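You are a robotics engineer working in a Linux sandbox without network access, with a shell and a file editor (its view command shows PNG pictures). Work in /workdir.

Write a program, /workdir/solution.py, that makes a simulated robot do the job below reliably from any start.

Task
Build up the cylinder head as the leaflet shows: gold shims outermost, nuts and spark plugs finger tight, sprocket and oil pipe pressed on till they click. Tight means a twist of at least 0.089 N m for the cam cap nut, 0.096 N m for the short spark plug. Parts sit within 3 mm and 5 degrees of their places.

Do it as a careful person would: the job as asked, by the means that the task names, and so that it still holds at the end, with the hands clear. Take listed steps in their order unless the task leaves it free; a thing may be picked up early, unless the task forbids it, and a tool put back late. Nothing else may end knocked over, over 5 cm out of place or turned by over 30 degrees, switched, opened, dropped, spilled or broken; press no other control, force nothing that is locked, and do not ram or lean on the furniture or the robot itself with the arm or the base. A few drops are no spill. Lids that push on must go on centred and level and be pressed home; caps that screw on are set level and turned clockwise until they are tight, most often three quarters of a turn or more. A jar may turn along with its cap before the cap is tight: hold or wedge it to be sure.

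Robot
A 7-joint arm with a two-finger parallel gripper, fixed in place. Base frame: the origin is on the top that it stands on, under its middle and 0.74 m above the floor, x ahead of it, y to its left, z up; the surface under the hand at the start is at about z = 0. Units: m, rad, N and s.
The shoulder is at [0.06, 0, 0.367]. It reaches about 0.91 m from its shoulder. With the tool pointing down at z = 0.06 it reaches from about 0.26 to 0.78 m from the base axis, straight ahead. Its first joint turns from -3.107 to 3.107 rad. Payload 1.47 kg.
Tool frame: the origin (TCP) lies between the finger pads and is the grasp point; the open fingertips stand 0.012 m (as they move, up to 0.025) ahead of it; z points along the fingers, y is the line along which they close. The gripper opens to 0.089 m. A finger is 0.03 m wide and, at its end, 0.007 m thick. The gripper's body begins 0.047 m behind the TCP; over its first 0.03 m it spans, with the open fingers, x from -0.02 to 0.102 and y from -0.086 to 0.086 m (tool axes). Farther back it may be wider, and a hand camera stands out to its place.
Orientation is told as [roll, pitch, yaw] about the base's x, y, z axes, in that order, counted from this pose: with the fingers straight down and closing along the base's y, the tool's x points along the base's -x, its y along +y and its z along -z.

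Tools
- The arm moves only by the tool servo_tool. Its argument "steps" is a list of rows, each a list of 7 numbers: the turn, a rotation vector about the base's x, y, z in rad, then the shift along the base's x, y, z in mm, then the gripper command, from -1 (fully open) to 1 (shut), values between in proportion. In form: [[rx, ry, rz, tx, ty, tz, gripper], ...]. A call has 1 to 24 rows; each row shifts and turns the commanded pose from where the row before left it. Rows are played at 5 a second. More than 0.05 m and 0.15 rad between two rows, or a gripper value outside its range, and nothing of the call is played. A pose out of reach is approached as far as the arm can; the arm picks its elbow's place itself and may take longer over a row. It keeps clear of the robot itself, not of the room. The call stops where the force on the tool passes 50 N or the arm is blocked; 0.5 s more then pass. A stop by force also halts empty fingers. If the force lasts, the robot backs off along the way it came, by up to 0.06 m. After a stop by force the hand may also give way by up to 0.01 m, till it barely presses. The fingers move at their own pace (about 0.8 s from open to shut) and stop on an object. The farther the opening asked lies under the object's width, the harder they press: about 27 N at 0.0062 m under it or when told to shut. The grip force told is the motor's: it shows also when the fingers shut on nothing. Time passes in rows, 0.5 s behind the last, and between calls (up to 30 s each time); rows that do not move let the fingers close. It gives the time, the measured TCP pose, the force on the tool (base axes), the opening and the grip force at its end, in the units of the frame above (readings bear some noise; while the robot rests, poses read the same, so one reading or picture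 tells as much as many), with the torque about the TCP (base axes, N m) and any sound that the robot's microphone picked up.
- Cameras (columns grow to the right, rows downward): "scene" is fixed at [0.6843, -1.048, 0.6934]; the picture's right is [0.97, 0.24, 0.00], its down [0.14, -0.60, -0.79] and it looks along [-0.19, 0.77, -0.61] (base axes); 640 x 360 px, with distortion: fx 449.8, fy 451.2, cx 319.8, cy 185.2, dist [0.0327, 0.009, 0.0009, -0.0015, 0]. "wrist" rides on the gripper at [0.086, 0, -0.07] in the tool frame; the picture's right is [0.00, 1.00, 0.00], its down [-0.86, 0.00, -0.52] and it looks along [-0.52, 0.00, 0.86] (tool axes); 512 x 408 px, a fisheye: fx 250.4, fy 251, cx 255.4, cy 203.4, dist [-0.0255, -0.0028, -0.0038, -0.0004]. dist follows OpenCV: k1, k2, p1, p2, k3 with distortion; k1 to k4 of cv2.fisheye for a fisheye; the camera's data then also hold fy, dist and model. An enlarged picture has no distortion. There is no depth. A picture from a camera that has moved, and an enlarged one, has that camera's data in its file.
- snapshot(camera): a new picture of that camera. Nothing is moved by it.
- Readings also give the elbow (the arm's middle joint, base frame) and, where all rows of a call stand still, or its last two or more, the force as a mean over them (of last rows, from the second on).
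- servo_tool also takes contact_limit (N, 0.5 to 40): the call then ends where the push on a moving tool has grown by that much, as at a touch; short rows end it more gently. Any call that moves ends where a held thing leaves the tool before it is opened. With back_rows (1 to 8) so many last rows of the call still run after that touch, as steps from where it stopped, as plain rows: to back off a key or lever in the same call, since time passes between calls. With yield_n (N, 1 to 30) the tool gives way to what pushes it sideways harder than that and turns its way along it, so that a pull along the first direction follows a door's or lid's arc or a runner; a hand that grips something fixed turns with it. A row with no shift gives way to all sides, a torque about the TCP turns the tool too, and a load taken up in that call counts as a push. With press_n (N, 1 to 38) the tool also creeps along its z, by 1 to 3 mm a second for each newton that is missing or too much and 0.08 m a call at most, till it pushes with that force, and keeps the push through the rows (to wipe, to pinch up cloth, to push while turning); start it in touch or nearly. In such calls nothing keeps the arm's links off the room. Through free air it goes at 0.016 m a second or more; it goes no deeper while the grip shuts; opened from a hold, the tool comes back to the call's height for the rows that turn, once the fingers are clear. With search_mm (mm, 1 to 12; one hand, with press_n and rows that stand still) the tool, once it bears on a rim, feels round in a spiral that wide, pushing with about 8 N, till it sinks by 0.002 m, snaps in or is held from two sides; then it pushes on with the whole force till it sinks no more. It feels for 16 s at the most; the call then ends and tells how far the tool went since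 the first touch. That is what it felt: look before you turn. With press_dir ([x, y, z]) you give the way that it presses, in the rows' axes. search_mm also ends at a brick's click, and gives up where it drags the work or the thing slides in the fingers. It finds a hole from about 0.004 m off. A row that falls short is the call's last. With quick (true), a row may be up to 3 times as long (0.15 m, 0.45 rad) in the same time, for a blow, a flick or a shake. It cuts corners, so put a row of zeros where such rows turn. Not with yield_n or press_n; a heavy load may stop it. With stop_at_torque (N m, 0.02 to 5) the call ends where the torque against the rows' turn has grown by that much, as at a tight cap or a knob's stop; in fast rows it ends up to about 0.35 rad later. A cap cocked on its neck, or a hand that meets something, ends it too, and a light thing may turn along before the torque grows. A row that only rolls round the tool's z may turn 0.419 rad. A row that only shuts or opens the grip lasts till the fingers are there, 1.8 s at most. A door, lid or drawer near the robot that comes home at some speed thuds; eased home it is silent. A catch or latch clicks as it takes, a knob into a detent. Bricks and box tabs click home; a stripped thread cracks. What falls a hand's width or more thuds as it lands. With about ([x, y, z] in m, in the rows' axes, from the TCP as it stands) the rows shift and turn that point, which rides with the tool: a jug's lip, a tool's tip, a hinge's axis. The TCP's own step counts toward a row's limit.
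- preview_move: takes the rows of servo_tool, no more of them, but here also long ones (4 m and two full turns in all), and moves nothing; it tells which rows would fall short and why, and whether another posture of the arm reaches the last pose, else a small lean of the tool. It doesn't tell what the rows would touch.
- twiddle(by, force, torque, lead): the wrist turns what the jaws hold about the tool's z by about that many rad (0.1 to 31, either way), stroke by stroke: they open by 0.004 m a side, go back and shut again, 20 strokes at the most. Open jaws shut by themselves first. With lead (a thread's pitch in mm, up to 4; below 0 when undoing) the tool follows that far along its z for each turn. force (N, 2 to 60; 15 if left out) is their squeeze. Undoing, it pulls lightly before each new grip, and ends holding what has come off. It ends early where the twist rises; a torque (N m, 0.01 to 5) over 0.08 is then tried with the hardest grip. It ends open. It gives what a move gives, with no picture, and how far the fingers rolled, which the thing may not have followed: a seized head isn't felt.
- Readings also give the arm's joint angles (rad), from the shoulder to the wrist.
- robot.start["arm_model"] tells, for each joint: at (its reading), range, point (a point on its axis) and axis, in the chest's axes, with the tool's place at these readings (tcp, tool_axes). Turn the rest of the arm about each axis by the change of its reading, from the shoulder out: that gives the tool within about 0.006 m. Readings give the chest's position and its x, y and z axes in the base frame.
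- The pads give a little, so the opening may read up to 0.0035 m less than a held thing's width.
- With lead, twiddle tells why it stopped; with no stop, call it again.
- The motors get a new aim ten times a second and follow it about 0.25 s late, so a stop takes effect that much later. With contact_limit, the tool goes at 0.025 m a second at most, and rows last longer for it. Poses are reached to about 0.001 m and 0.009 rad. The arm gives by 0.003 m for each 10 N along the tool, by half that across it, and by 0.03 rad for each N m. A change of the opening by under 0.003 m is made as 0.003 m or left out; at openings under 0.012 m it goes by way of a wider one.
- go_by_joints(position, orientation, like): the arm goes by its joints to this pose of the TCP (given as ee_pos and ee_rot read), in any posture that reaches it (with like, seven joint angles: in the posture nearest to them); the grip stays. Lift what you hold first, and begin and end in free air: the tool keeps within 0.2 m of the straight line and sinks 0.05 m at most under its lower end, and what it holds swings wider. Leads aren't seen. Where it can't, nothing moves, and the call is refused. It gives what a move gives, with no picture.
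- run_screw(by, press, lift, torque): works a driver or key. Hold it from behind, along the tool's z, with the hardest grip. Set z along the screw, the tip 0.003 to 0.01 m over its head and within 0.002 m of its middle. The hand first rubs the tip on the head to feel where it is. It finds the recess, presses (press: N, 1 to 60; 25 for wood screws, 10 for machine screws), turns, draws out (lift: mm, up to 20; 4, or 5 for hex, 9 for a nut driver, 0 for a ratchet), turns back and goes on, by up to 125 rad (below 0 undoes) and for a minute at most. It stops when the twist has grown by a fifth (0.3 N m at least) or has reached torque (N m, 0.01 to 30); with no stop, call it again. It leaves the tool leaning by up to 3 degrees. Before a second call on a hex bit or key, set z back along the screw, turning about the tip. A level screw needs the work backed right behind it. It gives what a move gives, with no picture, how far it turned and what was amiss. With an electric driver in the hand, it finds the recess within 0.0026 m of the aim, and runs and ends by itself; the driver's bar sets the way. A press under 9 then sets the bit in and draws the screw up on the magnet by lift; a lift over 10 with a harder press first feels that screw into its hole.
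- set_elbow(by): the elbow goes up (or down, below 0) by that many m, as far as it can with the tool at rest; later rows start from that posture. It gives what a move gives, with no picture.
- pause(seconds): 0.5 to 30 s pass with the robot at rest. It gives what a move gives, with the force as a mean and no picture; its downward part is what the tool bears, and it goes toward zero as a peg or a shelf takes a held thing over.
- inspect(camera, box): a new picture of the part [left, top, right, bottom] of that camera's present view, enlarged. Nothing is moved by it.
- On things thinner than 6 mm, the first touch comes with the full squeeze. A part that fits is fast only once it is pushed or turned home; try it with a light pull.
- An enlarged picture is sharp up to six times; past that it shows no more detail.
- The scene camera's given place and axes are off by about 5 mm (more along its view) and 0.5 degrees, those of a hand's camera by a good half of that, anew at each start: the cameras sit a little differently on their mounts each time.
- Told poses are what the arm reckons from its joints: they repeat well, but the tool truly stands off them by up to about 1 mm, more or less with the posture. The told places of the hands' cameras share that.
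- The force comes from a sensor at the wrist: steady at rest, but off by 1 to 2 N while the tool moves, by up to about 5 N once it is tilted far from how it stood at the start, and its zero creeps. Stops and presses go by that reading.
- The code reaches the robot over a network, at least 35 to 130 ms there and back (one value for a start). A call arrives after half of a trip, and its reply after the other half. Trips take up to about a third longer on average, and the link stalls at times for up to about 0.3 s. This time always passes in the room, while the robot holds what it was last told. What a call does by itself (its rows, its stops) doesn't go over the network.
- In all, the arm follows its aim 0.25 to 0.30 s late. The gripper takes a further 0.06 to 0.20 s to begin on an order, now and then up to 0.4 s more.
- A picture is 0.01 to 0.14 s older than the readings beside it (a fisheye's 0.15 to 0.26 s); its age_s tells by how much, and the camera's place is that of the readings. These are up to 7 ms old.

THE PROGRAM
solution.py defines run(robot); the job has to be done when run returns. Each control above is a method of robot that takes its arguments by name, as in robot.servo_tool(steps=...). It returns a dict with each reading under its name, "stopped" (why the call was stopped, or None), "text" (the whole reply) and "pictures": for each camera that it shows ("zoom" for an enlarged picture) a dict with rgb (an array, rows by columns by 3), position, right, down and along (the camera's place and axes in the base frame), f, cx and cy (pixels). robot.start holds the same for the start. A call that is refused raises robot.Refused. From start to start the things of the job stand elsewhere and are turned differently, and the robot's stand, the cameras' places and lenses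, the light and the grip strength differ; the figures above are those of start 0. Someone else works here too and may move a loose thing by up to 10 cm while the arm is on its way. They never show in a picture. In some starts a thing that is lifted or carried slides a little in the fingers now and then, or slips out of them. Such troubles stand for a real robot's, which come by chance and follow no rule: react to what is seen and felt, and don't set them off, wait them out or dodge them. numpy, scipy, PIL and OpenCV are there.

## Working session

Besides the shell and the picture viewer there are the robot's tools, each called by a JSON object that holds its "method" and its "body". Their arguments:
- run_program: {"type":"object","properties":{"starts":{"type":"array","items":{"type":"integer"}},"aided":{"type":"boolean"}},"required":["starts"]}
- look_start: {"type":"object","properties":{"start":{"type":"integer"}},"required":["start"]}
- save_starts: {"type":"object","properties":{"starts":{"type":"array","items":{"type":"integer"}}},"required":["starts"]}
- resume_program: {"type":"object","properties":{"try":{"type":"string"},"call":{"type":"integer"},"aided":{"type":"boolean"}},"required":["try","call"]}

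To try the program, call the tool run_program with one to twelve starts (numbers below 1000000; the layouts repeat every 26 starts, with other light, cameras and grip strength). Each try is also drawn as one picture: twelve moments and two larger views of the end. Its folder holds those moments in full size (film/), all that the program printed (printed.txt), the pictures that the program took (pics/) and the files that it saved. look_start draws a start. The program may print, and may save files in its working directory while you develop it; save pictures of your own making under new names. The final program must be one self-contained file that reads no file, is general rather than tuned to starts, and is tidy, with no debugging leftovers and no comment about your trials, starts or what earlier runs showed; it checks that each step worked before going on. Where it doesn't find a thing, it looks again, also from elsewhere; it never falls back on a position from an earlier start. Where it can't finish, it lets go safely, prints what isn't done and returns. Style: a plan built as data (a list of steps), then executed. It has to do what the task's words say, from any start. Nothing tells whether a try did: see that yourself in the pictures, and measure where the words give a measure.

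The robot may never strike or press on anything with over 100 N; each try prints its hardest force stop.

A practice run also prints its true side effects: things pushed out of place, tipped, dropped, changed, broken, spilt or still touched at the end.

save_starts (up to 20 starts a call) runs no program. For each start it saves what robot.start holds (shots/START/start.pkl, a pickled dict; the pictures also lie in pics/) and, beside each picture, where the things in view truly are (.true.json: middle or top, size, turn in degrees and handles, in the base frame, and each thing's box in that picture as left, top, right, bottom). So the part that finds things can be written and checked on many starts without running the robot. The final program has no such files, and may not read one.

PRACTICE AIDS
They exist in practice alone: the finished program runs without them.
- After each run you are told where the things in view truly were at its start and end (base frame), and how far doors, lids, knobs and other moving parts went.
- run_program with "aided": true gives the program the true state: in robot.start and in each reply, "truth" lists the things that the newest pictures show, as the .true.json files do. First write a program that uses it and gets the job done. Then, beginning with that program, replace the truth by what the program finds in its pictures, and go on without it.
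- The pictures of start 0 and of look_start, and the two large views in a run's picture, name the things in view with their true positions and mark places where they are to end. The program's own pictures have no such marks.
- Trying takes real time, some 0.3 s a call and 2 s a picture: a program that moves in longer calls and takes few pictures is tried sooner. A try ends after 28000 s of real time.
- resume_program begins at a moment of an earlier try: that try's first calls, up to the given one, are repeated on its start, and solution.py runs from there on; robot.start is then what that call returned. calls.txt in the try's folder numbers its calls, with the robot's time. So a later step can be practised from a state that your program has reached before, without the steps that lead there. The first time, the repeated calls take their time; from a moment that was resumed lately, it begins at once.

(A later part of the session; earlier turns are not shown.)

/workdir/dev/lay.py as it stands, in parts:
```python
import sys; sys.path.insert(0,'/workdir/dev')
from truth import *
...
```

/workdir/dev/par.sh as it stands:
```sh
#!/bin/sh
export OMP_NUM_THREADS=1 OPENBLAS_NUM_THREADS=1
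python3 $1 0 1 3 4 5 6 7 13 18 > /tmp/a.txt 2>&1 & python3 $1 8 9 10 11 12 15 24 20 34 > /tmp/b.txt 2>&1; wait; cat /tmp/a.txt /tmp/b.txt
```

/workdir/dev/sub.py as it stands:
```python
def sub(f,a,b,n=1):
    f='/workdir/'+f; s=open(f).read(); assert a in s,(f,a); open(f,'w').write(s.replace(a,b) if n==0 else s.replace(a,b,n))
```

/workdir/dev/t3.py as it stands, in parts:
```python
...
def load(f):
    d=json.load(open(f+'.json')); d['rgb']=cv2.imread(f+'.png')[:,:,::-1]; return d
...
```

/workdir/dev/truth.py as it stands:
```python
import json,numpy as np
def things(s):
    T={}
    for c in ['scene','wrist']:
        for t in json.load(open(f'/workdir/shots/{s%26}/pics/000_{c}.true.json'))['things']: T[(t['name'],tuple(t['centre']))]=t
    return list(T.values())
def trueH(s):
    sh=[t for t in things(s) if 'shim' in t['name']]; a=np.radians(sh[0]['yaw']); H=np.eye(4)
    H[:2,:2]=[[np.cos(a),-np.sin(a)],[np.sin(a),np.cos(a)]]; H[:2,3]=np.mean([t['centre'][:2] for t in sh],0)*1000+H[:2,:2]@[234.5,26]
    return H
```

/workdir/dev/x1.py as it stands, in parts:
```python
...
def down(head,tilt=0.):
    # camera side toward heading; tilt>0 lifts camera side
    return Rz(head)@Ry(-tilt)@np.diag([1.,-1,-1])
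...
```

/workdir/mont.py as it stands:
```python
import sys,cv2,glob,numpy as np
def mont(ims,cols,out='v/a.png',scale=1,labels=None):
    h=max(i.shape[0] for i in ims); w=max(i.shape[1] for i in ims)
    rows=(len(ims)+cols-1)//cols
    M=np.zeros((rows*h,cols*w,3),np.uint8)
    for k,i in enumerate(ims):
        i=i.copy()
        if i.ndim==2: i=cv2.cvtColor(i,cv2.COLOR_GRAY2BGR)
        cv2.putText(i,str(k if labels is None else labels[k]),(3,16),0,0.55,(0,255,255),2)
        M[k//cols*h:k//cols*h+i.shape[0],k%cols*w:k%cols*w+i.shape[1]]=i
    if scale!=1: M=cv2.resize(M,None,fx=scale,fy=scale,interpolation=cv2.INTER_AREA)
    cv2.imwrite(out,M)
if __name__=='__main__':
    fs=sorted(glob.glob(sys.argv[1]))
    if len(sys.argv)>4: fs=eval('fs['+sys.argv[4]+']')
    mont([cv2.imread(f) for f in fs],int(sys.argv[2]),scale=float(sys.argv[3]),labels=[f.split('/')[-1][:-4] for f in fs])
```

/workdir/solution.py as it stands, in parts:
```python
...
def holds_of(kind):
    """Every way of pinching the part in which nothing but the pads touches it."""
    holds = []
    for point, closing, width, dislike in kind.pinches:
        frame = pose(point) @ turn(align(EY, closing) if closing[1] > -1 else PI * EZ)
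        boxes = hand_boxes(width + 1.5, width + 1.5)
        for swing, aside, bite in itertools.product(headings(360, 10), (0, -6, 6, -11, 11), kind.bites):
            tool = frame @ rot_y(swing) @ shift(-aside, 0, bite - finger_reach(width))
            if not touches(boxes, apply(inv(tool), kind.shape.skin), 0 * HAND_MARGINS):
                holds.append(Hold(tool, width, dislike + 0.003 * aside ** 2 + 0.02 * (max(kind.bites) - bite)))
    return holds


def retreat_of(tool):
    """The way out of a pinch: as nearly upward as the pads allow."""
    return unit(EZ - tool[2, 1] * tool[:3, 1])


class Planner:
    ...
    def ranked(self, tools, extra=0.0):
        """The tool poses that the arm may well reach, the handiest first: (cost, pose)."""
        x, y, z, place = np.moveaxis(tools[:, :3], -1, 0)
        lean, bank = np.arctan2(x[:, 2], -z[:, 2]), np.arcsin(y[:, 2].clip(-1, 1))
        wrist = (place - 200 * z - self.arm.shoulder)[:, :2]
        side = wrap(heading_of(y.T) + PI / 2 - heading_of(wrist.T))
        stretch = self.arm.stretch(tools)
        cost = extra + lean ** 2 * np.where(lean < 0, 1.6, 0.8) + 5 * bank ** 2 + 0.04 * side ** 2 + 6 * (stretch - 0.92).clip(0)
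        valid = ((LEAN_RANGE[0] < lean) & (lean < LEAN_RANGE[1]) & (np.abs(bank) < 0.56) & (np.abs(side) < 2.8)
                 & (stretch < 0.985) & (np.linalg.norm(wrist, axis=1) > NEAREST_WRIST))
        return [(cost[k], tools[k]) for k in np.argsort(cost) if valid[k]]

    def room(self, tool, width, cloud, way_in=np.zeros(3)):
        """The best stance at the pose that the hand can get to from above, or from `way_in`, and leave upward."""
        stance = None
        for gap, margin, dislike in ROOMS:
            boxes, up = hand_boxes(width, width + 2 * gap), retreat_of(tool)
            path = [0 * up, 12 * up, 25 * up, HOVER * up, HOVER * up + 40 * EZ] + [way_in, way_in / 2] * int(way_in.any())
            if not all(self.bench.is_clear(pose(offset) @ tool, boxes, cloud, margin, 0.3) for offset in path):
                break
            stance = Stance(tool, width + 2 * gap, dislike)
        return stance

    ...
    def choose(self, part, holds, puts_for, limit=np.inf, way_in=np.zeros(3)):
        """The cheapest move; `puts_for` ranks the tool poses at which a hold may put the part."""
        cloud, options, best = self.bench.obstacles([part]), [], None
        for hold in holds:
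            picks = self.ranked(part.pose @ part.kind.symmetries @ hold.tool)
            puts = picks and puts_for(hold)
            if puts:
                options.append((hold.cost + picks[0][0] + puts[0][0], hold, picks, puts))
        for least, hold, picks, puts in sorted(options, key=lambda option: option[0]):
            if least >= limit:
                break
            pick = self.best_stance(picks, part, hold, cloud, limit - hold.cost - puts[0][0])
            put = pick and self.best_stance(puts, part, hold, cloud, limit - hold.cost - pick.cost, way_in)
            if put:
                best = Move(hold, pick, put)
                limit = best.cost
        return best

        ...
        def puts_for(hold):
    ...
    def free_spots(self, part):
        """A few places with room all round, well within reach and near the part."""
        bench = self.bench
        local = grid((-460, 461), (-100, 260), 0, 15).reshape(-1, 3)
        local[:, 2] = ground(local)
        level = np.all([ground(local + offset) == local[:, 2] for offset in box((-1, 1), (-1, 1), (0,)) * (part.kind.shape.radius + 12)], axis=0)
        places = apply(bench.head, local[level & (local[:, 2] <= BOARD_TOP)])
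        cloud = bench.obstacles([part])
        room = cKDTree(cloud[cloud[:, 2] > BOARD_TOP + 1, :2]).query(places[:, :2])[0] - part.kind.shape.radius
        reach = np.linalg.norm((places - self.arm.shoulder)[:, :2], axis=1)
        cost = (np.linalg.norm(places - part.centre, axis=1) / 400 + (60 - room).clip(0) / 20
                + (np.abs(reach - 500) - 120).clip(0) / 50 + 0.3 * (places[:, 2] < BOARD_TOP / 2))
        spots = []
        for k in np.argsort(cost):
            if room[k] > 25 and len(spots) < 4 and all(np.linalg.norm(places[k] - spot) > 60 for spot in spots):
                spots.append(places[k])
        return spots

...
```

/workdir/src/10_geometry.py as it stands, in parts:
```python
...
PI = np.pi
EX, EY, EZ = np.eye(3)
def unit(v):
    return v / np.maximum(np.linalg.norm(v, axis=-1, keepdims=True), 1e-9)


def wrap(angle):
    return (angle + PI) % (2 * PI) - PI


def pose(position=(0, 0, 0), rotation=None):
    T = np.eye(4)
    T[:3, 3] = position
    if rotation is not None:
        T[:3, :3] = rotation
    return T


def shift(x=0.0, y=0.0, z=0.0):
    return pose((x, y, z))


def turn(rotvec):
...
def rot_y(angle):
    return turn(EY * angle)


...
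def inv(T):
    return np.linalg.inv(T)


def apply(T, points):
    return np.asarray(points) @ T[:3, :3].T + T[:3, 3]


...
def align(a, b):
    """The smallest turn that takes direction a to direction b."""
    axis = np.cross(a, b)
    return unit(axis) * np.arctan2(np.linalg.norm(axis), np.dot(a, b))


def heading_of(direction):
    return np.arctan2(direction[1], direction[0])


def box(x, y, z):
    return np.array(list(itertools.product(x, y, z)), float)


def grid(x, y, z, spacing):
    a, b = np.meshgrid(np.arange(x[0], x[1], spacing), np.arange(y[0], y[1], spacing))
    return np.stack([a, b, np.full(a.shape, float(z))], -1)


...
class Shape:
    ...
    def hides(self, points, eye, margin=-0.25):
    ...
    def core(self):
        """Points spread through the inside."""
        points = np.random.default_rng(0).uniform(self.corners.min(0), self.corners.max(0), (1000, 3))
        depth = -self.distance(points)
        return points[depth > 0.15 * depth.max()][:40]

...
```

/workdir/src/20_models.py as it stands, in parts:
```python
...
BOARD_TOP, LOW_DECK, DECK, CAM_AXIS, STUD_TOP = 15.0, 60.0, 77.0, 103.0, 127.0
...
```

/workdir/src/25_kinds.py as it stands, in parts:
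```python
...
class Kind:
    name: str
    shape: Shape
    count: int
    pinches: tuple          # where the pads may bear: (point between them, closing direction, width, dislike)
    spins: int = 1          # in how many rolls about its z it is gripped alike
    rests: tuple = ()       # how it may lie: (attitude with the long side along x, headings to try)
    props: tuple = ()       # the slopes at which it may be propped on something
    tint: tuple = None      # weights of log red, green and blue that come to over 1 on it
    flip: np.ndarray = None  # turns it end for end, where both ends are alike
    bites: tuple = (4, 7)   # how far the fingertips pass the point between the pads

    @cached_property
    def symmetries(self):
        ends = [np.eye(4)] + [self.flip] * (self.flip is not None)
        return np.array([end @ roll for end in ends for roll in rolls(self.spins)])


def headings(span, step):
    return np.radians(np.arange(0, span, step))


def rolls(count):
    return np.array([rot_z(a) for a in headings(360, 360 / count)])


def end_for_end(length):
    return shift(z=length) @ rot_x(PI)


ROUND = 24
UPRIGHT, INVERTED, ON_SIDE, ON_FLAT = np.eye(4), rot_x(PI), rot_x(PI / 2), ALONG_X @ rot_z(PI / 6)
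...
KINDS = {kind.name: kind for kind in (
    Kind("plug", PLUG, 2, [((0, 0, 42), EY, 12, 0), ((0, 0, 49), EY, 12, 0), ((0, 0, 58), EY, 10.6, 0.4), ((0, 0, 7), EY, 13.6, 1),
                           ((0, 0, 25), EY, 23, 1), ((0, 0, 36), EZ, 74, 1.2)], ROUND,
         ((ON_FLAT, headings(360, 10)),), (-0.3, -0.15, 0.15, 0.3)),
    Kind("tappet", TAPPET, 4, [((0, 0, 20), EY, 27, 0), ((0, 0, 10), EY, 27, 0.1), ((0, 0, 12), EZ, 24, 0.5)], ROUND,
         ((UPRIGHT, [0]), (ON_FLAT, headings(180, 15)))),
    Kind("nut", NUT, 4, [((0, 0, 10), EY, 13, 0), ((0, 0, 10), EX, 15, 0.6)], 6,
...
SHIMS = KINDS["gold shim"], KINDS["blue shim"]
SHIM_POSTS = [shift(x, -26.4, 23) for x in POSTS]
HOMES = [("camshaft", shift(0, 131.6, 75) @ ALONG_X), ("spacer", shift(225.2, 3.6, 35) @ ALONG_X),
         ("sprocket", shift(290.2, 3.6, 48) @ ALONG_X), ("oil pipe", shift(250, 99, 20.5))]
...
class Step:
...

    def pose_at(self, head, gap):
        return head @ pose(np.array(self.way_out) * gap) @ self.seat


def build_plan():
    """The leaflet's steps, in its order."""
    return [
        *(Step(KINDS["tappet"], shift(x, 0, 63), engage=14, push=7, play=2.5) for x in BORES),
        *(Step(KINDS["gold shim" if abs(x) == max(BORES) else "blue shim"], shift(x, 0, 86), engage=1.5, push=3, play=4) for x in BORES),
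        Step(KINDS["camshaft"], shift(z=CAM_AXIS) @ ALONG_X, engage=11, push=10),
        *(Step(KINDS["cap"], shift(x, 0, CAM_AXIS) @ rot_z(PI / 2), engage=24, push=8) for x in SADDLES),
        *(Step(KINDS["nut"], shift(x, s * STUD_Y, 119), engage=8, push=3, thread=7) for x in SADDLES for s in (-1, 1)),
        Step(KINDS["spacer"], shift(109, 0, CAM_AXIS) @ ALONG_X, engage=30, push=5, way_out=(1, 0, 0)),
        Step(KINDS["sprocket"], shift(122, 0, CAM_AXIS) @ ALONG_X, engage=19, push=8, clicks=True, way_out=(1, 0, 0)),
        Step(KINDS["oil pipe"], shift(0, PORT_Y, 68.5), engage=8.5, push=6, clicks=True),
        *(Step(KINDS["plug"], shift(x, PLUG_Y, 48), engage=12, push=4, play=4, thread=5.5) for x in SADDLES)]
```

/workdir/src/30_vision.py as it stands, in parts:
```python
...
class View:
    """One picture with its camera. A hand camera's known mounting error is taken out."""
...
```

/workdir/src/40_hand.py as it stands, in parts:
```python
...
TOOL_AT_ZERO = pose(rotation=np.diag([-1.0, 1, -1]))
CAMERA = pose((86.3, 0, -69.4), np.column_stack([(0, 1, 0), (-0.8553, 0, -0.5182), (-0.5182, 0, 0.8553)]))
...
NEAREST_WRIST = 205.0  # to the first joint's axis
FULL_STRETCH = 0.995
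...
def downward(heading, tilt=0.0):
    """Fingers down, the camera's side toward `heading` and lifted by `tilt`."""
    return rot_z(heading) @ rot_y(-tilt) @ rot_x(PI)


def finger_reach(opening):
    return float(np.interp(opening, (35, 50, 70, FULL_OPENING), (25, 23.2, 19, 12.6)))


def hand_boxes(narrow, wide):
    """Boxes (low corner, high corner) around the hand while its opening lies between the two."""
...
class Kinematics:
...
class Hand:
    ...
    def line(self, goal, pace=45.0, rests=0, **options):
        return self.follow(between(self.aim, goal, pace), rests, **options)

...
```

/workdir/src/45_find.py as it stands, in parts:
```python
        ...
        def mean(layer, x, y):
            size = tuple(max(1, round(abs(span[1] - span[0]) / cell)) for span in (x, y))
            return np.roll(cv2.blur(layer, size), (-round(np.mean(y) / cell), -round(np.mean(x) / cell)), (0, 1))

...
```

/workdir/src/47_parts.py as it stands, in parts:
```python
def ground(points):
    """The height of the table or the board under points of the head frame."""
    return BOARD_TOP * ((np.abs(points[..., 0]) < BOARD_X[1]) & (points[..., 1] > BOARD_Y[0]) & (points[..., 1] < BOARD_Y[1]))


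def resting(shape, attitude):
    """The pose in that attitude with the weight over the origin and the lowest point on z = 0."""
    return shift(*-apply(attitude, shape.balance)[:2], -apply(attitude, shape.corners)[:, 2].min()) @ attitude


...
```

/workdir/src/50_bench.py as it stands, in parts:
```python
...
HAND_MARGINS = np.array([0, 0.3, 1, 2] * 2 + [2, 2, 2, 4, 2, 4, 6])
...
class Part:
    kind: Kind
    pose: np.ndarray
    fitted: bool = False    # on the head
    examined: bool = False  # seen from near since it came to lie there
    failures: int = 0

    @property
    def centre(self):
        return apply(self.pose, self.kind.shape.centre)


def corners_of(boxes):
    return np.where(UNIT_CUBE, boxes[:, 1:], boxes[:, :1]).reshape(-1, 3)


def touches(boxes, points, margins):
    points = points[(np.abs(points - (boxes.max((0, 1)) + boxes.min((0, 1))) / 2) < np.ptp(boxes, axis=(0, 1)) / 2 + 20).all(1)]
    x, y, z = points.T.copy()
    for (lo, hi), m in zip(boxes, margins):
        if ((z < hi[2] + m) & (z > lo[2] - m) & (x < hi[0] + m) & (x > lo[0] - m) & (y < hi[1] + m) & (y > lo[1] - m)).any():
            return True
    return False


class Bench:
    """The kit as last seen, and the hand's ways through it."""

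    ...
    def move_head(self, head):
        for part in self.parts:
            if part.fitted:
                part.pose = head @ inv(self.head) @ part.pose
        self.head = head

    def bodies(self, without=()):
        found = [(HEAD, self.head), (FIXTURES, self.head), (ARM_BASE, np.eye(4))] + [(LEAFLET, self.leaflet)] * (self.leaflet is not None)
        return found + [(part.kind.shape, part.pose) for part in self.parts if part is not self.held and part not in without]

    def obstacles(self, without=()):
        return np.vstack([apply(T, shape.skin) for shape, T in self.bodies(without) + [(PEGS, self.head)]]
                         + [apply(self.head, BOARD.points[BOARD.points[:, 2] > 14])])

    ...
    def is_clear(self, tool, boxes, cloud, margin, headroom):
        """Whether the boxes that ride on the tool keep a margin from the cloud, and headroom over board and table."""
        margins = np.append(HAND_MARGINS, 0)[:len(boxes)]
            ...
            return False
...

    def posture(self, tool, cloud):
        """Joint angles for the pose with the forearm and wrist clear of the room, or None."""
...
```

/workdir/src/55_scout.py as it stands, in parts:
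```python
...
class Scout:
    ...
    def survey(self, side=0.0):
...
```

```bash
cd /workdir; grep -v '^   ' runs/012_start1/log.txt | cut -c1-200 | tail -32; python3 - <<'E'
import sys; sys.path.insert(0,'dev')
from lib import *
for s in (0,1,3,7,12,20):
    st=pickle.load(open(f'shots/{s}/start.pkl','rb')); v=View(st['pictures']['wrist'])
    T=pose(np.array(st['ee_pos'])*1000,Rotation.from_euler('xyz',st['ee_rot']).as_matrix())@TOOL_AT_ZERO
    D=inv(T@CAMERA)@v.told; print(s,D[:3,3],Rotation.from_matrix(D[:3,:3]).as_rotvec()*1000, v.focal)
E
cat dev/t33.py | head -30
```

```text
['stopped', 'text', 't', 'ee_pos', 'ee_rot', 'contact_force', 'ft_torque', 'opening', 'gripper_force', 'joint angles', 'elbow', "joints allow a turn about the tool's z of", 'chest position', 'chest ax
back t 452.5 uvz [ 50.7  23.3 150.8] err [ 0.  -1.3 -0.2] w 23.2 F [ 0.5 -0.2 -0.1] M [10. 70. 20.] []
twiddle t 466.1 uvz [ 50.2  24.2 150.4] err [0. 0. 0.] w 21.2 F [ 0.2 -0.1 -0.1] M [20. 30. 20.] ['fingers rolled: 0.524', 'strokes: 2', 'stopped: the twist at the wrist rose to the torque asked for']
twiddle t 479.0 uvz [ 50.3  24.1 150.1] err [0. 0. 0.] w 21.2 F [ 0.1 -0.2 -0.2] M [30. 10. 10.] ['fingers rolled: 0.017', 'strokes: 2', 'stopped: the twist at the wrist rose to the torque asked for']
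spacer grip t 486.8 uvz [225.4   3.5  55.8] err [ 0.2 -0.1 -0.2] w 28.0 F [-0.1 -0.2 -0.2] M [  0. -10.  20.] []
hover t 489.1 uvz [144.8   0.3 124.3] err [-0.2  0.1  0.3] w 28.0 F [ 0.1  0.3 -0.4] M [-40.  10.  20.] []
on t 491.8 uvz [109.6   0.1 124.1] err [0. 0. 0.] w 28.0 F [ 1.2  0.6 -0.7] M [ 30. -40.  10.] ['stopped in row 9: TOUCH']
sprocket grip t 500.4 uvz [289.9   3.7  62.3] err [-0.3  0.1  0.3] w 54.8 F [-0.4  0.2  0.1] M [-20. -70.  20.] []
hover t 503.1 uvz [145.1  -0.2 117. ] err [-0.9 -0.4  0. ] w 54.8 F [-0.2  0.2 -0.6] M [-40. -30.  20.] []
on t 504.6 uvz [136.4   0.  116.9] err [0. 0. 0.] w 54.8 F [ 0.1  0.5 -0.9] M [  0. -40.  10.] ['stopped in row 4: TOUCH']
push t 506.5 uvz [135.1   0.2 117.1] err [0.2 0.2 0.2] w 54.8 F [ 0.3  1.9 -1.8] M [ 20. -10.   0.] []
push t 508.2 uvz [133.9   0.  117.1] err [0.5 0.  0.2] w 54.8 F [ 0.7  1.6 -0.2] M [  0. -10.   0.] []
push t 509.8 uvz [131.4   0.  117.2] err [-0.5  0.   0.3] w 54.8 F [0.7 1.9 0.4] M [ 40. -20.  10.] []
push t 511.5 uvz [130.2   0.1 117.2] err [-0.2  0.1  0.3] w 54.8 F [0.8 2.1 0.3] M [-10. -20.   0.] []
push t 513.1 uvz [128.9  -0.1 117. ] err [ 0.  -0.1  0.1] w 54.8 F [0.8 2.  0.4] M [  0. -30.  10.] []
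ease t 514.3 uvz [129.4  -0.1 117. ] err [-1.  -0.1  0.1] w 54.8 F [-1.1  2.4  0.4] M [  0. -10.  20.] []
pipe grip t 521.8 uvz [249.8  99.3  85.5] err [-0.2  0.3  0. ] w 12.8 F [0.3 0.1 0. ] M [-0. 40. 20.] []
hover t 525.0 uvz [ -0.4  35.4 143.9] err [-0.4  0.4 -0.1] w 12.8 F [ 0.  -0.1 -0.4] M [  0. -10.  20.] []
on t 527.3 uvz [ -0.7  35.1 134.8] err [0. 0. 0.] w 12.8 F [0.6 0.6 0.8] M [ 0.  0. 10.] ['stopped in row 8: TOUCH']
push t 529.3 uvz [ -0.7  35.  134.6] err [ 0.  -0.1  1.8] w 12.8 F [1.6 1.9 5.1] M [50. 10. 20.] []
push t 531.2 uvz [ -0.9  34.8 134.5] err [-0.2 -0.3  3.7] w 12.8 F [ 3.   3.6 10.2] M [ 90. -60.  20.] []
push t 533.0 uvz [ -1.   34.7 134.2] err [-0.3 -0.4  5.4] w 12.8 F [ 3.4  4.  12.1] M [ 120. -110.   20.] []
push t 534.9 uvz [ -1.2  33.1 133.7] err [-0.5 -2.   6.9] w 12.8 F [ 3.7  4.2 16.5] M [ 50. -90.  30.] []
push t 536.7 uvz [ -0.6  34.7 131.9] err [ 0.1 -0.4  7.1] w 12.8 F [ 6.1  7.2 19.4] M [ 70. -70.  20.] ['heard: snap']
push t 538.6 uvz [ -0.9  34.7 130.6] err [-0.2 -0.4  7.8] w 12.8 F [ 5.2  7.7 20.6] M [110. -90.  50.] []
0 [-0.4   0.12 -0.13] [-0.16 -0.09 -0.08] [250.4 251. ]
1 [-0.33  0.27  0.52] [ 0.22 -1.67 -0.68] [250.4 251. ]
3 [ 0.37 -0.09 -0.05] [ 3.81 -0.33  1.32] [250.4 251. ]
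7 [ 0.23 -0.03 -0.14] [ 0.58  1.04 -1.66] [250.4 251. ]
12 [ 0.27 -0.19 -0.2 ] [ 1.59  0.03 -0.39] [250.4 251. ]
20 [-0.57 -0.05  0.09] [ 1.17 -1.05 -0.03] [250.4 251. ]
from lib import *
P=Shape([lathe([(0, 5.8), (1, 6.8), (13, 6.8)]), rod(12, 20.5, 10), rod(20, 31, 12, 6), lathe([(30, 6.3), (48, 6.3), (65, 5)]), rod(64, 74, 2.8, 12)],spacing=1)
ims=[]
for s,i,k in ((13,17,0),(13,18,0),(18,19,1),(34,13,1)):
    d=survey(s,'017'); n,T=d['parts'][i]; v=[v for v in d['views'] if v.tag=='p%d'%i][k]
    f=refine(P,T,[v],(3,2,1.2,.8,.5),slack=(9,9,.2,.02,.02,.3)); print(f.match,show(f.pose))
    ims.append(over(v,[(P,f.pose)],crop=(apply(f.pose,P.centre),42,800))[150:650])
cv2.imwrite('/workdir/v/b.png',np.vstack([np.hstack(ims[:2]),np.hstack(ims[2:])]))
ims=[]
for s,k in ((13,0),(13,1),(18,0),(20,0),(34,1)):
    d=survey(s,'017'); n,T=d['parts'][4]; v=[v for v in d['views'] if v.tag=='p4'][k]
    f=refine(CAMSHAFT,T,[v],(3,2,1.2,.8),slack=(9,9,.2,.02,.02,.02)); print(f.match,show(inv(d['head'])@f.pose), apply(inv(d['head']),v.eye))
    g=np.stack(np.meshgrid(np.arange(-110,140,1/7.),np.arange(24,-24,-1/7.)),-1); sight=unit(apply(inv(f.pose),v.eye)*(1,1,0)); side=np.cross(EZ,sight)
    pts=g[...,:1]*EZ+g[...,1:]*side
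    im=v.sample(v.rgb,v.project(apply(f.pose,pts)))[:,:,::-1].copy(); print(' up in the strip',side, 'sight',sight)
    for u in range(-100,140,10): cv2.line(im,((u+110)*7,0),((u+110)*7,12 if u%50 else 25),(0,0,255))
    for r in (-20,-15,-10,0,10,15,20): im[(24-r)*7,::9]=(0,255,255)
    ims.append(im)
cv2.imwrite('/workdir/v/a.png',np.vstack(ims))
```

```bash
cd /workdir; cat > /tmp/ed1.py <<'E'
import sys; sys.path.insert(0,'/workdir/dev')
from sub import sub
K='/workdir/src/25_kinds.py'
sub(K,'''    bites: tuple = (4, 7)   # how far the fingertips pass the point between the pads
''','''    twin: np.ndarray = None  # turns it end for end, where the ends only look much alike
    bites: tuple = (4, 7)   # how far the fingertips pass the point between the pads
''')
sub(K,'''        return np.array([end @ roll for end in ends for roll in rolls(self.spins)])
''','''        return np.array([end @ roll for end in ends for roll in rolls(self.spins)])

    @cached_property
    def ups(self):
        """The directions in the part that point up when it lies at rest."""
        found = [attitude[2, :3] @ S[:3, :3] for attitude, _ in self.rests for S in self.symmetries]
        return np.unique(np.round(found, 3) + 0.0, axis=0)
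''')
sub(K,"((UPRIGHT, [0]), (ON_FLAT, headings(180, 15)))),","((UPRIGHT, [0]), (ON_FLAT, headings(180, 15))), twin=end_for_end(24)),")
sub(K,'''    def pose_at(self, head, gap):
        return head @ pose(np.array(self.way_out) * gap) @ self.seat
''','''    @property
    def stands(self):
        """Whether the part stays in its hole when it is let go before it is fast."""
        return self.engage - self.thread > 4

    @property
    def standoff(self):
        return self.engage + 14

    def out(self, head):
        return head[:3, :3] @ self.way_out

    def pose_at(self, head, gap):
        return pose(self.out(head) * gap) @ head @ self.seat

    def gap_of(self, head, T):
        """How far a part at that pose is short of the seat, and how far beside the way in."""
        offset = apply(T, self.kind.shape.centre) - apply(head @ self.seat, self.kind.shape.centre)
        return offset @ self.out(head), np.linalg.norm(np.cross(offset, self.out(head)))
''')
sub(K,"engage=12, push=4, play=4, thread=5.5","engage=12, push=4, play=5, thread=5.5")
B='/workdir/src/50_bench.py'
sub(B,'''    failures: int = 0
''','''    troubles: int = 0       # tries with it that came to nothing, and times set down
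''')
sub(B,'''        for part in self.parts:
            if part.fitted:
                part.pose''','''        for part in self.parts:
            if ground(apply(inv(self.head), part.centre)):
                part.pose''')
E
python3 /tmp/ed1.py
cat > src/60_grasp.py <<'E'

# ---------------------------------------------------------------- choosing how to take a part and where to put it

HOVER = 40.0
LEAN_RANGE = np.radians((-36, 63))
# Room beside each pad, distance of the hand from other things, and the dislike of having no more than that.
ROOMS = ((2.0, -4.0, 3.0), (2.5, 0.3, 1.0), (4.0, 1.2, 0.25), (5.0, 3.0, 0.0))
SET_DOWN_COST, AWKWARD = 1.2, 2.5


@dataclass(eq=False)
class Hold:
    tool: np.ndarray    # in the part's frame
    width: float
    cost: float

    @property
    def axial(self):
        return self.tool[2, 2] < -0.999 and np.hypot(*self.tool[:2, 3]) < 0.1


@dataclass
class Stance:
    tool: np.ndarray
    opening: float
    cost: float


@dataclass
class Move:
    hold: Hold
    pick: Stance
    put: Stance
    to_seat: bool = False

    @property
    def cost(self):
        return self.hold.cost + self.pick.cost + self.put.cost


@lru_cache
def holds_of(kind):
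    """Every way of pinching the part in which nothing but the pads touches it."""
    holds = []
    for point, closing, width, dislike in kind.pinches:
        frame = pose(point) @ turn(align(EY, closing) if closing[1] > -1 else PI * EZ)
        boxes = hand_boxes(width + 1.5, width + 1.5)
        for swing, aside, bite in itertools.product(headings(360, 10), (0, -6, 6, -11, 11), kind.bites):
            tool = frame @ rot_y(swing) @ shift(-aside, 0, bite - finger_reach(width))
            if not touches(boxes, apply(inv(tool), kind.shape.skin), 0 * HAND_MARGINS):
                holds.append(Hold(tool, width, dislike + 0.003 * aside ** 2 + 0.02 * (max(kind.bites) - bite)))
    return holds


def retreat_of(tool):
    """The way out of a pinch: as nearly upward as the pads allow."""
    return unit(EZ - tool[2, 1] * tool[:3, 1])


def hover_of(tool):
    return pose(HOVER * retreat_of(tool)) @ tool


def settled(kind, T, head):
    """How a part that is let go at that pose comes to lie."""
    up = T[:3, :3] @ kind.ups[np.argmax(kind.ups @ T[2, :3])]
    weight = apply(T, kind.shape.balance)
    return shift(*weight[:2], ground(apply(inv(head), weight))) @ resting(kind.shape, turn(align(up, EZ)) @ pose(rotation=T[:3, :3]))


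class Planner:
    def __init__(self, bench):
        self.bench, self.arm = bench, bench.arm
        self.shunned = []   # tool poses at which something went wrong

    def ranked(self, tools, extra=0.0):
        """The tool poses that the arm may well reach, the handiest first: (cost, pose)."""
        x, y, z, place = np.moveaxis(tools[:, :3], -1, 0)
        lean, bank = np.arctan2(x[:, 2], -z[:, 2]), np.arcsin(y[:, 2].clip(-1, 1))
        wrist = (place - 200 * z - self.arm.shoulder)[:, :2]
        side = np.abs(wrap(heading_of(y.T) + PI / 2 - heading_of(wrist.T)))
        stretch = self.arm.stretch(tools)
        cost = extra + lean ** 2 * np.where(lean < 0, 1.6, 0.8) + 5 * bank ** 2 + 0.04 * side ** 2
        cost += 2 * (side - 2.6).clip(0) + 6 * (stretch - 0.92).clip(0)
        for T in self.shunned:
            cost += 0.8 * np.exp(-(((tools - T)[:, :3] / (0.5, 0.5, 0.5, 15)) ** 2).sum((1, 2)))
        valid = ((LEAN_RANGE[0] < lean) & (lean < LEAN_RANGE[1]) & (np.abs(bank) < 0.7) & (side < 3.0)
                 & (stretch < FULL_STRETCH) & (np.linalg.norm(wrist, axis=1) > NEAREST_WRIST))
        return [(cost[k], tools[k]) for k in np.argsort(cost) if valid[k]]

    def room(self, tool, width, cloud, way_in=np.zeros(3)):
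        """The best stance at the pose that the hand can get to from above, or from `way_in`, and leave upward."""
        stance = None
        for gap, margin, dislike in ROOMS:
            boxes, up = hand_boxes(width, width + 2 * gap), retreat_of(tool)
            path = [0 * up, 12 * up, 25 * up, HOVER * up, HOVER * up + 40 * EZ] + [way_in, way_in / 2] * int(way_in.any())
            if not all(self.bench.is_clear(pose(offset) @ tool, boxes, cloud, margin, min(margin, 0.3)) for offset in path):
                break
            stance = Stance(tool, width + 2 * gap, dislike)
        return stance

    def best_stance(self, ranked, part, hold, cloud, limit, way_in=np.zeros(3), suits=None):
        best, screens = None, [(shape, inv(T)) for shape, T in self.bench.bodies([part]) if shape.radius > 100]
        for cost, tool in ranked:
            if cost >= limit:
                break
            stance = self.room(tool, hold.width, cloud, way_in)
            if stance:
                points, eye = apply(tool @ inv(hold.tool), part.kind.shape.core[:8]), apply(hover_of(tool), CAMERA[:3, 3])
                hidden = np.any([shape.hides(apply(S, points), apply(S, eye)) for shape, S in screens], axis=0)
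                stance.cost += cost + 1.2 * hidden.mean() * (not way_in.any())
                if (stance.cost < limit and (suits is None or suits(tool @ inv(hold.tool)))
                        and all(self.bench.posture(T, cloud) is not None for T in (tool, hover_of(tool), pose(way_in) @ tool))):
                    best, limit = stance, stance.cost
        return best

    def choose(self, part, holds, puts_for, limit=np.inf, **terms):
        """The cheapest move; `puts_for` ranks the tool poses at which a hold may put the part."""
        cloud, options, best = self.bench.obstacles([part]), [], None
        for hold in holds:
            picks = self.ranked(part.pose @ part.kind.symmetries @ hold.tool)
            puts = picks and puts_for(hold)
            if puts:
                options.append((hold.cost + picks[0][0] + puts[0][0], hold, picks, puts))
        for least, hold, picks, puts in sorted(options, key=lambda option: option[0]):
            if least >= limit:
                break
            pick = self.best_stance(picks, part, hold, cloud, limit - hold.cost - puts[0][0])
            put = pick and self.best_stance(puts, part, hold, cloud, limit - hold.cost - pick.cost, **terms)
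            if put:
                best = Move(hold, pick, put)
                limit = best.cost
        return best

    def move_for(self, part, step):
        """Straight to the seat where that is handy, else first to a better place or attitude on the bench."""
        direct = self.to_seat(part, step)
        if part.fitted or direct and direct.cost < AWKWARD + part.troubles:
            return direct
        return self.to_bench(part, step, direct.cost if direct else np.inf) or direct

    def to_seat(self, part, step):
        bench, holds = self.bench, holds_of(part.kind)
        if step.thread and (part.fitted or not step.stands):
            cloud, home = bench.obstacles([part]), step.pose_at(bench.head, 0)
            holds = [hold for hold in holds if hold.axial and all(
                bench.is_clear(T, hand_boxes(hold.width, hold.width + 8), cloud, -1, 0) for T in home @ rolls(12) @ hold.tool)]
        seats = step.pose_at(bench.head, step.thread + step.play - 1.5) @ rolls(ROUND if step.thread else step.kind.spins)
        move = self.choose(part, holds, lambda hold: self.ranked(seats @ hold.tool), way_in=step.out(bench.head) * step.standoff)
        return move and replace(move, to_seat=True)

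    def to_bench(self, part, step, limit=np.inf):
        """A move that sets the part down on a free spot, as nearly in its final attitude as may be."""
        if not part.kind.rests:
            return None
        spots, top, cloud = self.free_spots(part), step.seat[2, :3], self.bench.obstacles([part])

        def can_be_raised(T):
            """A part that is left lying must be open to a hand that leans over its top end."""
            T = settled(part.kind, T, self.bench.head)
            if abs(T[2, :3] @ top) > 0.5:
                return True
            probe = pose(apply(T, part.kind.shape.centre)) @ downward(heading_of(T[:3, :3] @ top), -0.5) @ shift(z=-25)
            handy = self.ranked(probe[None])
            return bool(handy and handy[0][0] < 0.8 and self.room(probe, 30, cloud) and self.bench.posture(probe, cloud) is not None)

        return self.choose(part, holds_of(part.kind), lambda hold: self.bench_puts(part, hold, spots, top), limit, suits=can_be_raised)

    def put_away(self, part, hold, step):
        """Where a part that is in the hand may be set down."""
        puts = self.bench_puts(part, hold, self.free_spots(part), step.seat[2, :3]) if part.kind.rests else []
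        return self.best_stance(puts, part, hold, self.bench.obstacles([part]), np.inf)

    def bench_puts(self, part, hold, spots, top):
        """Ranked tool poses that set the part down. It may be let go leaning by less than would topple it."""
        kind, found = part.kind, []
        frames = np.array([pose(spot) @ roll for spot in spots for roll in rolls(ROUND)]).reshape(-1, 4, 4)
        turns, corners = np.arccos((kind.ups @ top).clip(-1, 1)), corners_of(hand_boxes(hold.width, hold.width + 8))
        for (x, y, z), still_to_turn in zip(kind.ups @ hold.tool[:3, :3], turns - turns.min()):
            lean = np.arctan2(x, -z)
            for left in np.radians((0, 10, 20, 28)) if abs(y) < 0.05 else ():
                tool = downward(0, lean - np.sign(lean) * left)
                tool = pose(resting(kind.shape, tool @ inv(hold.tool))[:3, 3] - (tool @ inv(hold.tool))[:3, 3]) @ tool
                if left <= abs(lean) and (apply(tool, corners)[:, 2] > np.repeat(HAND_MARGINS, 8) + 1).all():
                    found += self.ranked(frames @ tool, 3 * left ** 2 + 4 * still_to_turn + SET_DOWN_COST)[:60]
        return sorted(found, key=lambda put: put[0])

    def free_spots(self, part):
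        """A few places with room all round, well within reach and near the part."""
        bench = self.bench
        local = grid((-420, 421), (-100, 230), 0, 15).reshape(-1, 3)
        local[:, 2] = ground(local)
        around = box((-1, 1), (-1, 1), (0,)) * (part.kind.shape.radius + 12)
        local = local[(ground(local[:, None] + around) == local[:, 2:]).all(1)]
        places, cloud = apply(bench.head, local), bench.obstacles([part])
        room = cKDTree(cloud[cloud[:, 2] > BOARD_TOP + 1, :2]).query(places[:, :2])[0] - part.kind.shape.radius
        reach = np.linalg.norm((places - self.arm.shoulder)[:, :2], axis=1)
        cost = (np.linalg.norm(places - part.centre, axis=1) / 400 + (60 - room).clip(0) / 20
                + (np.abs(reach - 500) - 120).clip(0) / 50 + (local[:, 2] == 0) * (0.4 + (-40 - local[:, 1]).clip(0) / 50))
        spots = []
        for k in np.argsort(cost):
            if room[k] > 20 and len(spots) < 5 and all(np.linalg.norm(places[k] - spot) > 60 for spot in spots):
                spots.append(places[k])
        return spots
E
cat > dev/t40.py <<'E'
# offline planner test: whole plan on the surveyed layouts
from t20 import *
class FakeHand: pass
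def bench_of(s):
    d=survey(s); H=d['head']; st=pickle.load(open(f'/workdir/shots/{s%26}/start.pkl','rb'))
    h=FakeHand(); h.arm=Kinematics(st); h.opening=40; h.aim=shift(400,0,300)@downward(0)
    b=Bench(h); b.head=H; b.leaflet=np.load(f'/workdir/v/leaf{s}.npy')
    b.parts=[Part(KINDS[n],H@T) for n,T in HOMES]+[Part(SHIMS[k%2],H@T) for k,T in enumerate(SHIM_POSTS)]+[Part(KINDS[n],T) for n,T in pickle.load(open(f'/workdir/v/parts{s}.pkl','rb'))]
    return b
def lean(T): return '%d/%d'%(np.degrees(np.arctan2(T[2,0],-T[2,2])),np.degrees(np.arcsin(T[2,1])))
def desc(b,m,p):
    return 'c%.1f w%d %s>%s'%(m.cost,m.hold.width,lean(m.pick.tool),lean(m.put.tool))
if __name__=='__main__':
  for s in map(int,sys.argv[1:]):
    b=bench_of(s); pl=Planner(b); T0=time.time(); line=[]
    for step in build_plan():
        loose=sorted([p for p in b.parts if p.kind is step.kind and not p.fitted],key=lambda p:-abs(p.pose[2,2]))
        if not loose: print(s,step,'missing'); continue
        p=loose[0]; z0=p.pose[2,2]; where='(%d,%d)'%tuple(apply(inv(b.head),p.centre)[:2]); out=[]; t=time.time()
        for k in range(4):
            m=pl.move_for(p,step)
            if m is None: out.append('NONE'); break
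            out.append(('' if m.to_seat else 'down ')+desc(b,m,p))
            if m.to_seat: break
            p.pose=settled(p.kind,m.put.tool@inv(m.hold.tool),b.head); p.troubles+=1; out[-1]+=' z%.0f'%p.pose[2,2]
        if m and step.thread and step.stands:
            p.pose=step.pose_at(b.head,step.thread); p.fitted=True
            if pl.move_for(p,step) is None: out.append('NOSCREW')
        if len(out)>1 or m is None or m.cost>2.6 or time.time()-t>15: line.append('%s%s z%.0f %.0fs '%(step.kind.name,where,z0,time.time()-t)+' | '.join(out))
        p.pose=step.pose_at(b.head,0); p.fitted=True
    print(s,'%.0fs'%(time.time()-T0),'\n    '.join(line),flush=True)
E
cd dev; (./par.sh t40.py > /tmp/t40.txt 2>&1 &) ; echo started
```

```text
startedTraceback (most recent call last):
  File "/tmp/ed1.py", line 4, in <module>
    sub(K,'''    bites: tuple = (4, 7)   # how far the fingertips pass the point between the pads
    ~~~^^^^^^^^^^^^^^^^^^^^^^^^^^^^^^^^^^^^^^^^^^^^^^^^^^^^^^^^^^^^^^^^^^^^^^^^^^^^^^^^^^^^^^^^^^
    ''','''    twin: np.ndarray = None  # turns it end for end, where the ends only look much alike
    ^^^^^^^^^^^^^^^^^^^^^^^^^^^^^^^^^^^^^^^^^^^^^^^^^^^^^^^^^^^^^^^^^^^^^^^^^^^^^^^^^^^^^^^^^^^^^^^
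        bites: tuple = (4, 7)   # how far the fingertips pass the point between the pads
        ^^^^^^^^^^^^^^^^^^^^^^^^^^^^^^^^^^^^^^^^^^^^^^^^^^^^^^^^^^^^^^^^^^^^^^^^^^^^^^^^
    ''')
    ^^^^
  File "/workdir/dev/sub.py", line 2, in sub
    f='/workdir/'+f; s=open(f).read(); assert a in s,(f,a); open(f,'w').write(s.replace(a,b) if n==0 else s.replace(a,b,n))
                       ~~~~^^^
FileNotFoundError: [Errno 2] No such file or directory: '/workdir//workdir/src/25_kinds.py'
```

```bash
cd /workdir; pkill -f t40.py; sed -i "s#'/workdir/src/#'src/#" /tmp/ed1.py; python3 /tmp/ed1.py; cd dev; (./par.sh t40.py > /tmp/t40.txt 2>&1 &) ; echo started
```

```text
started
```

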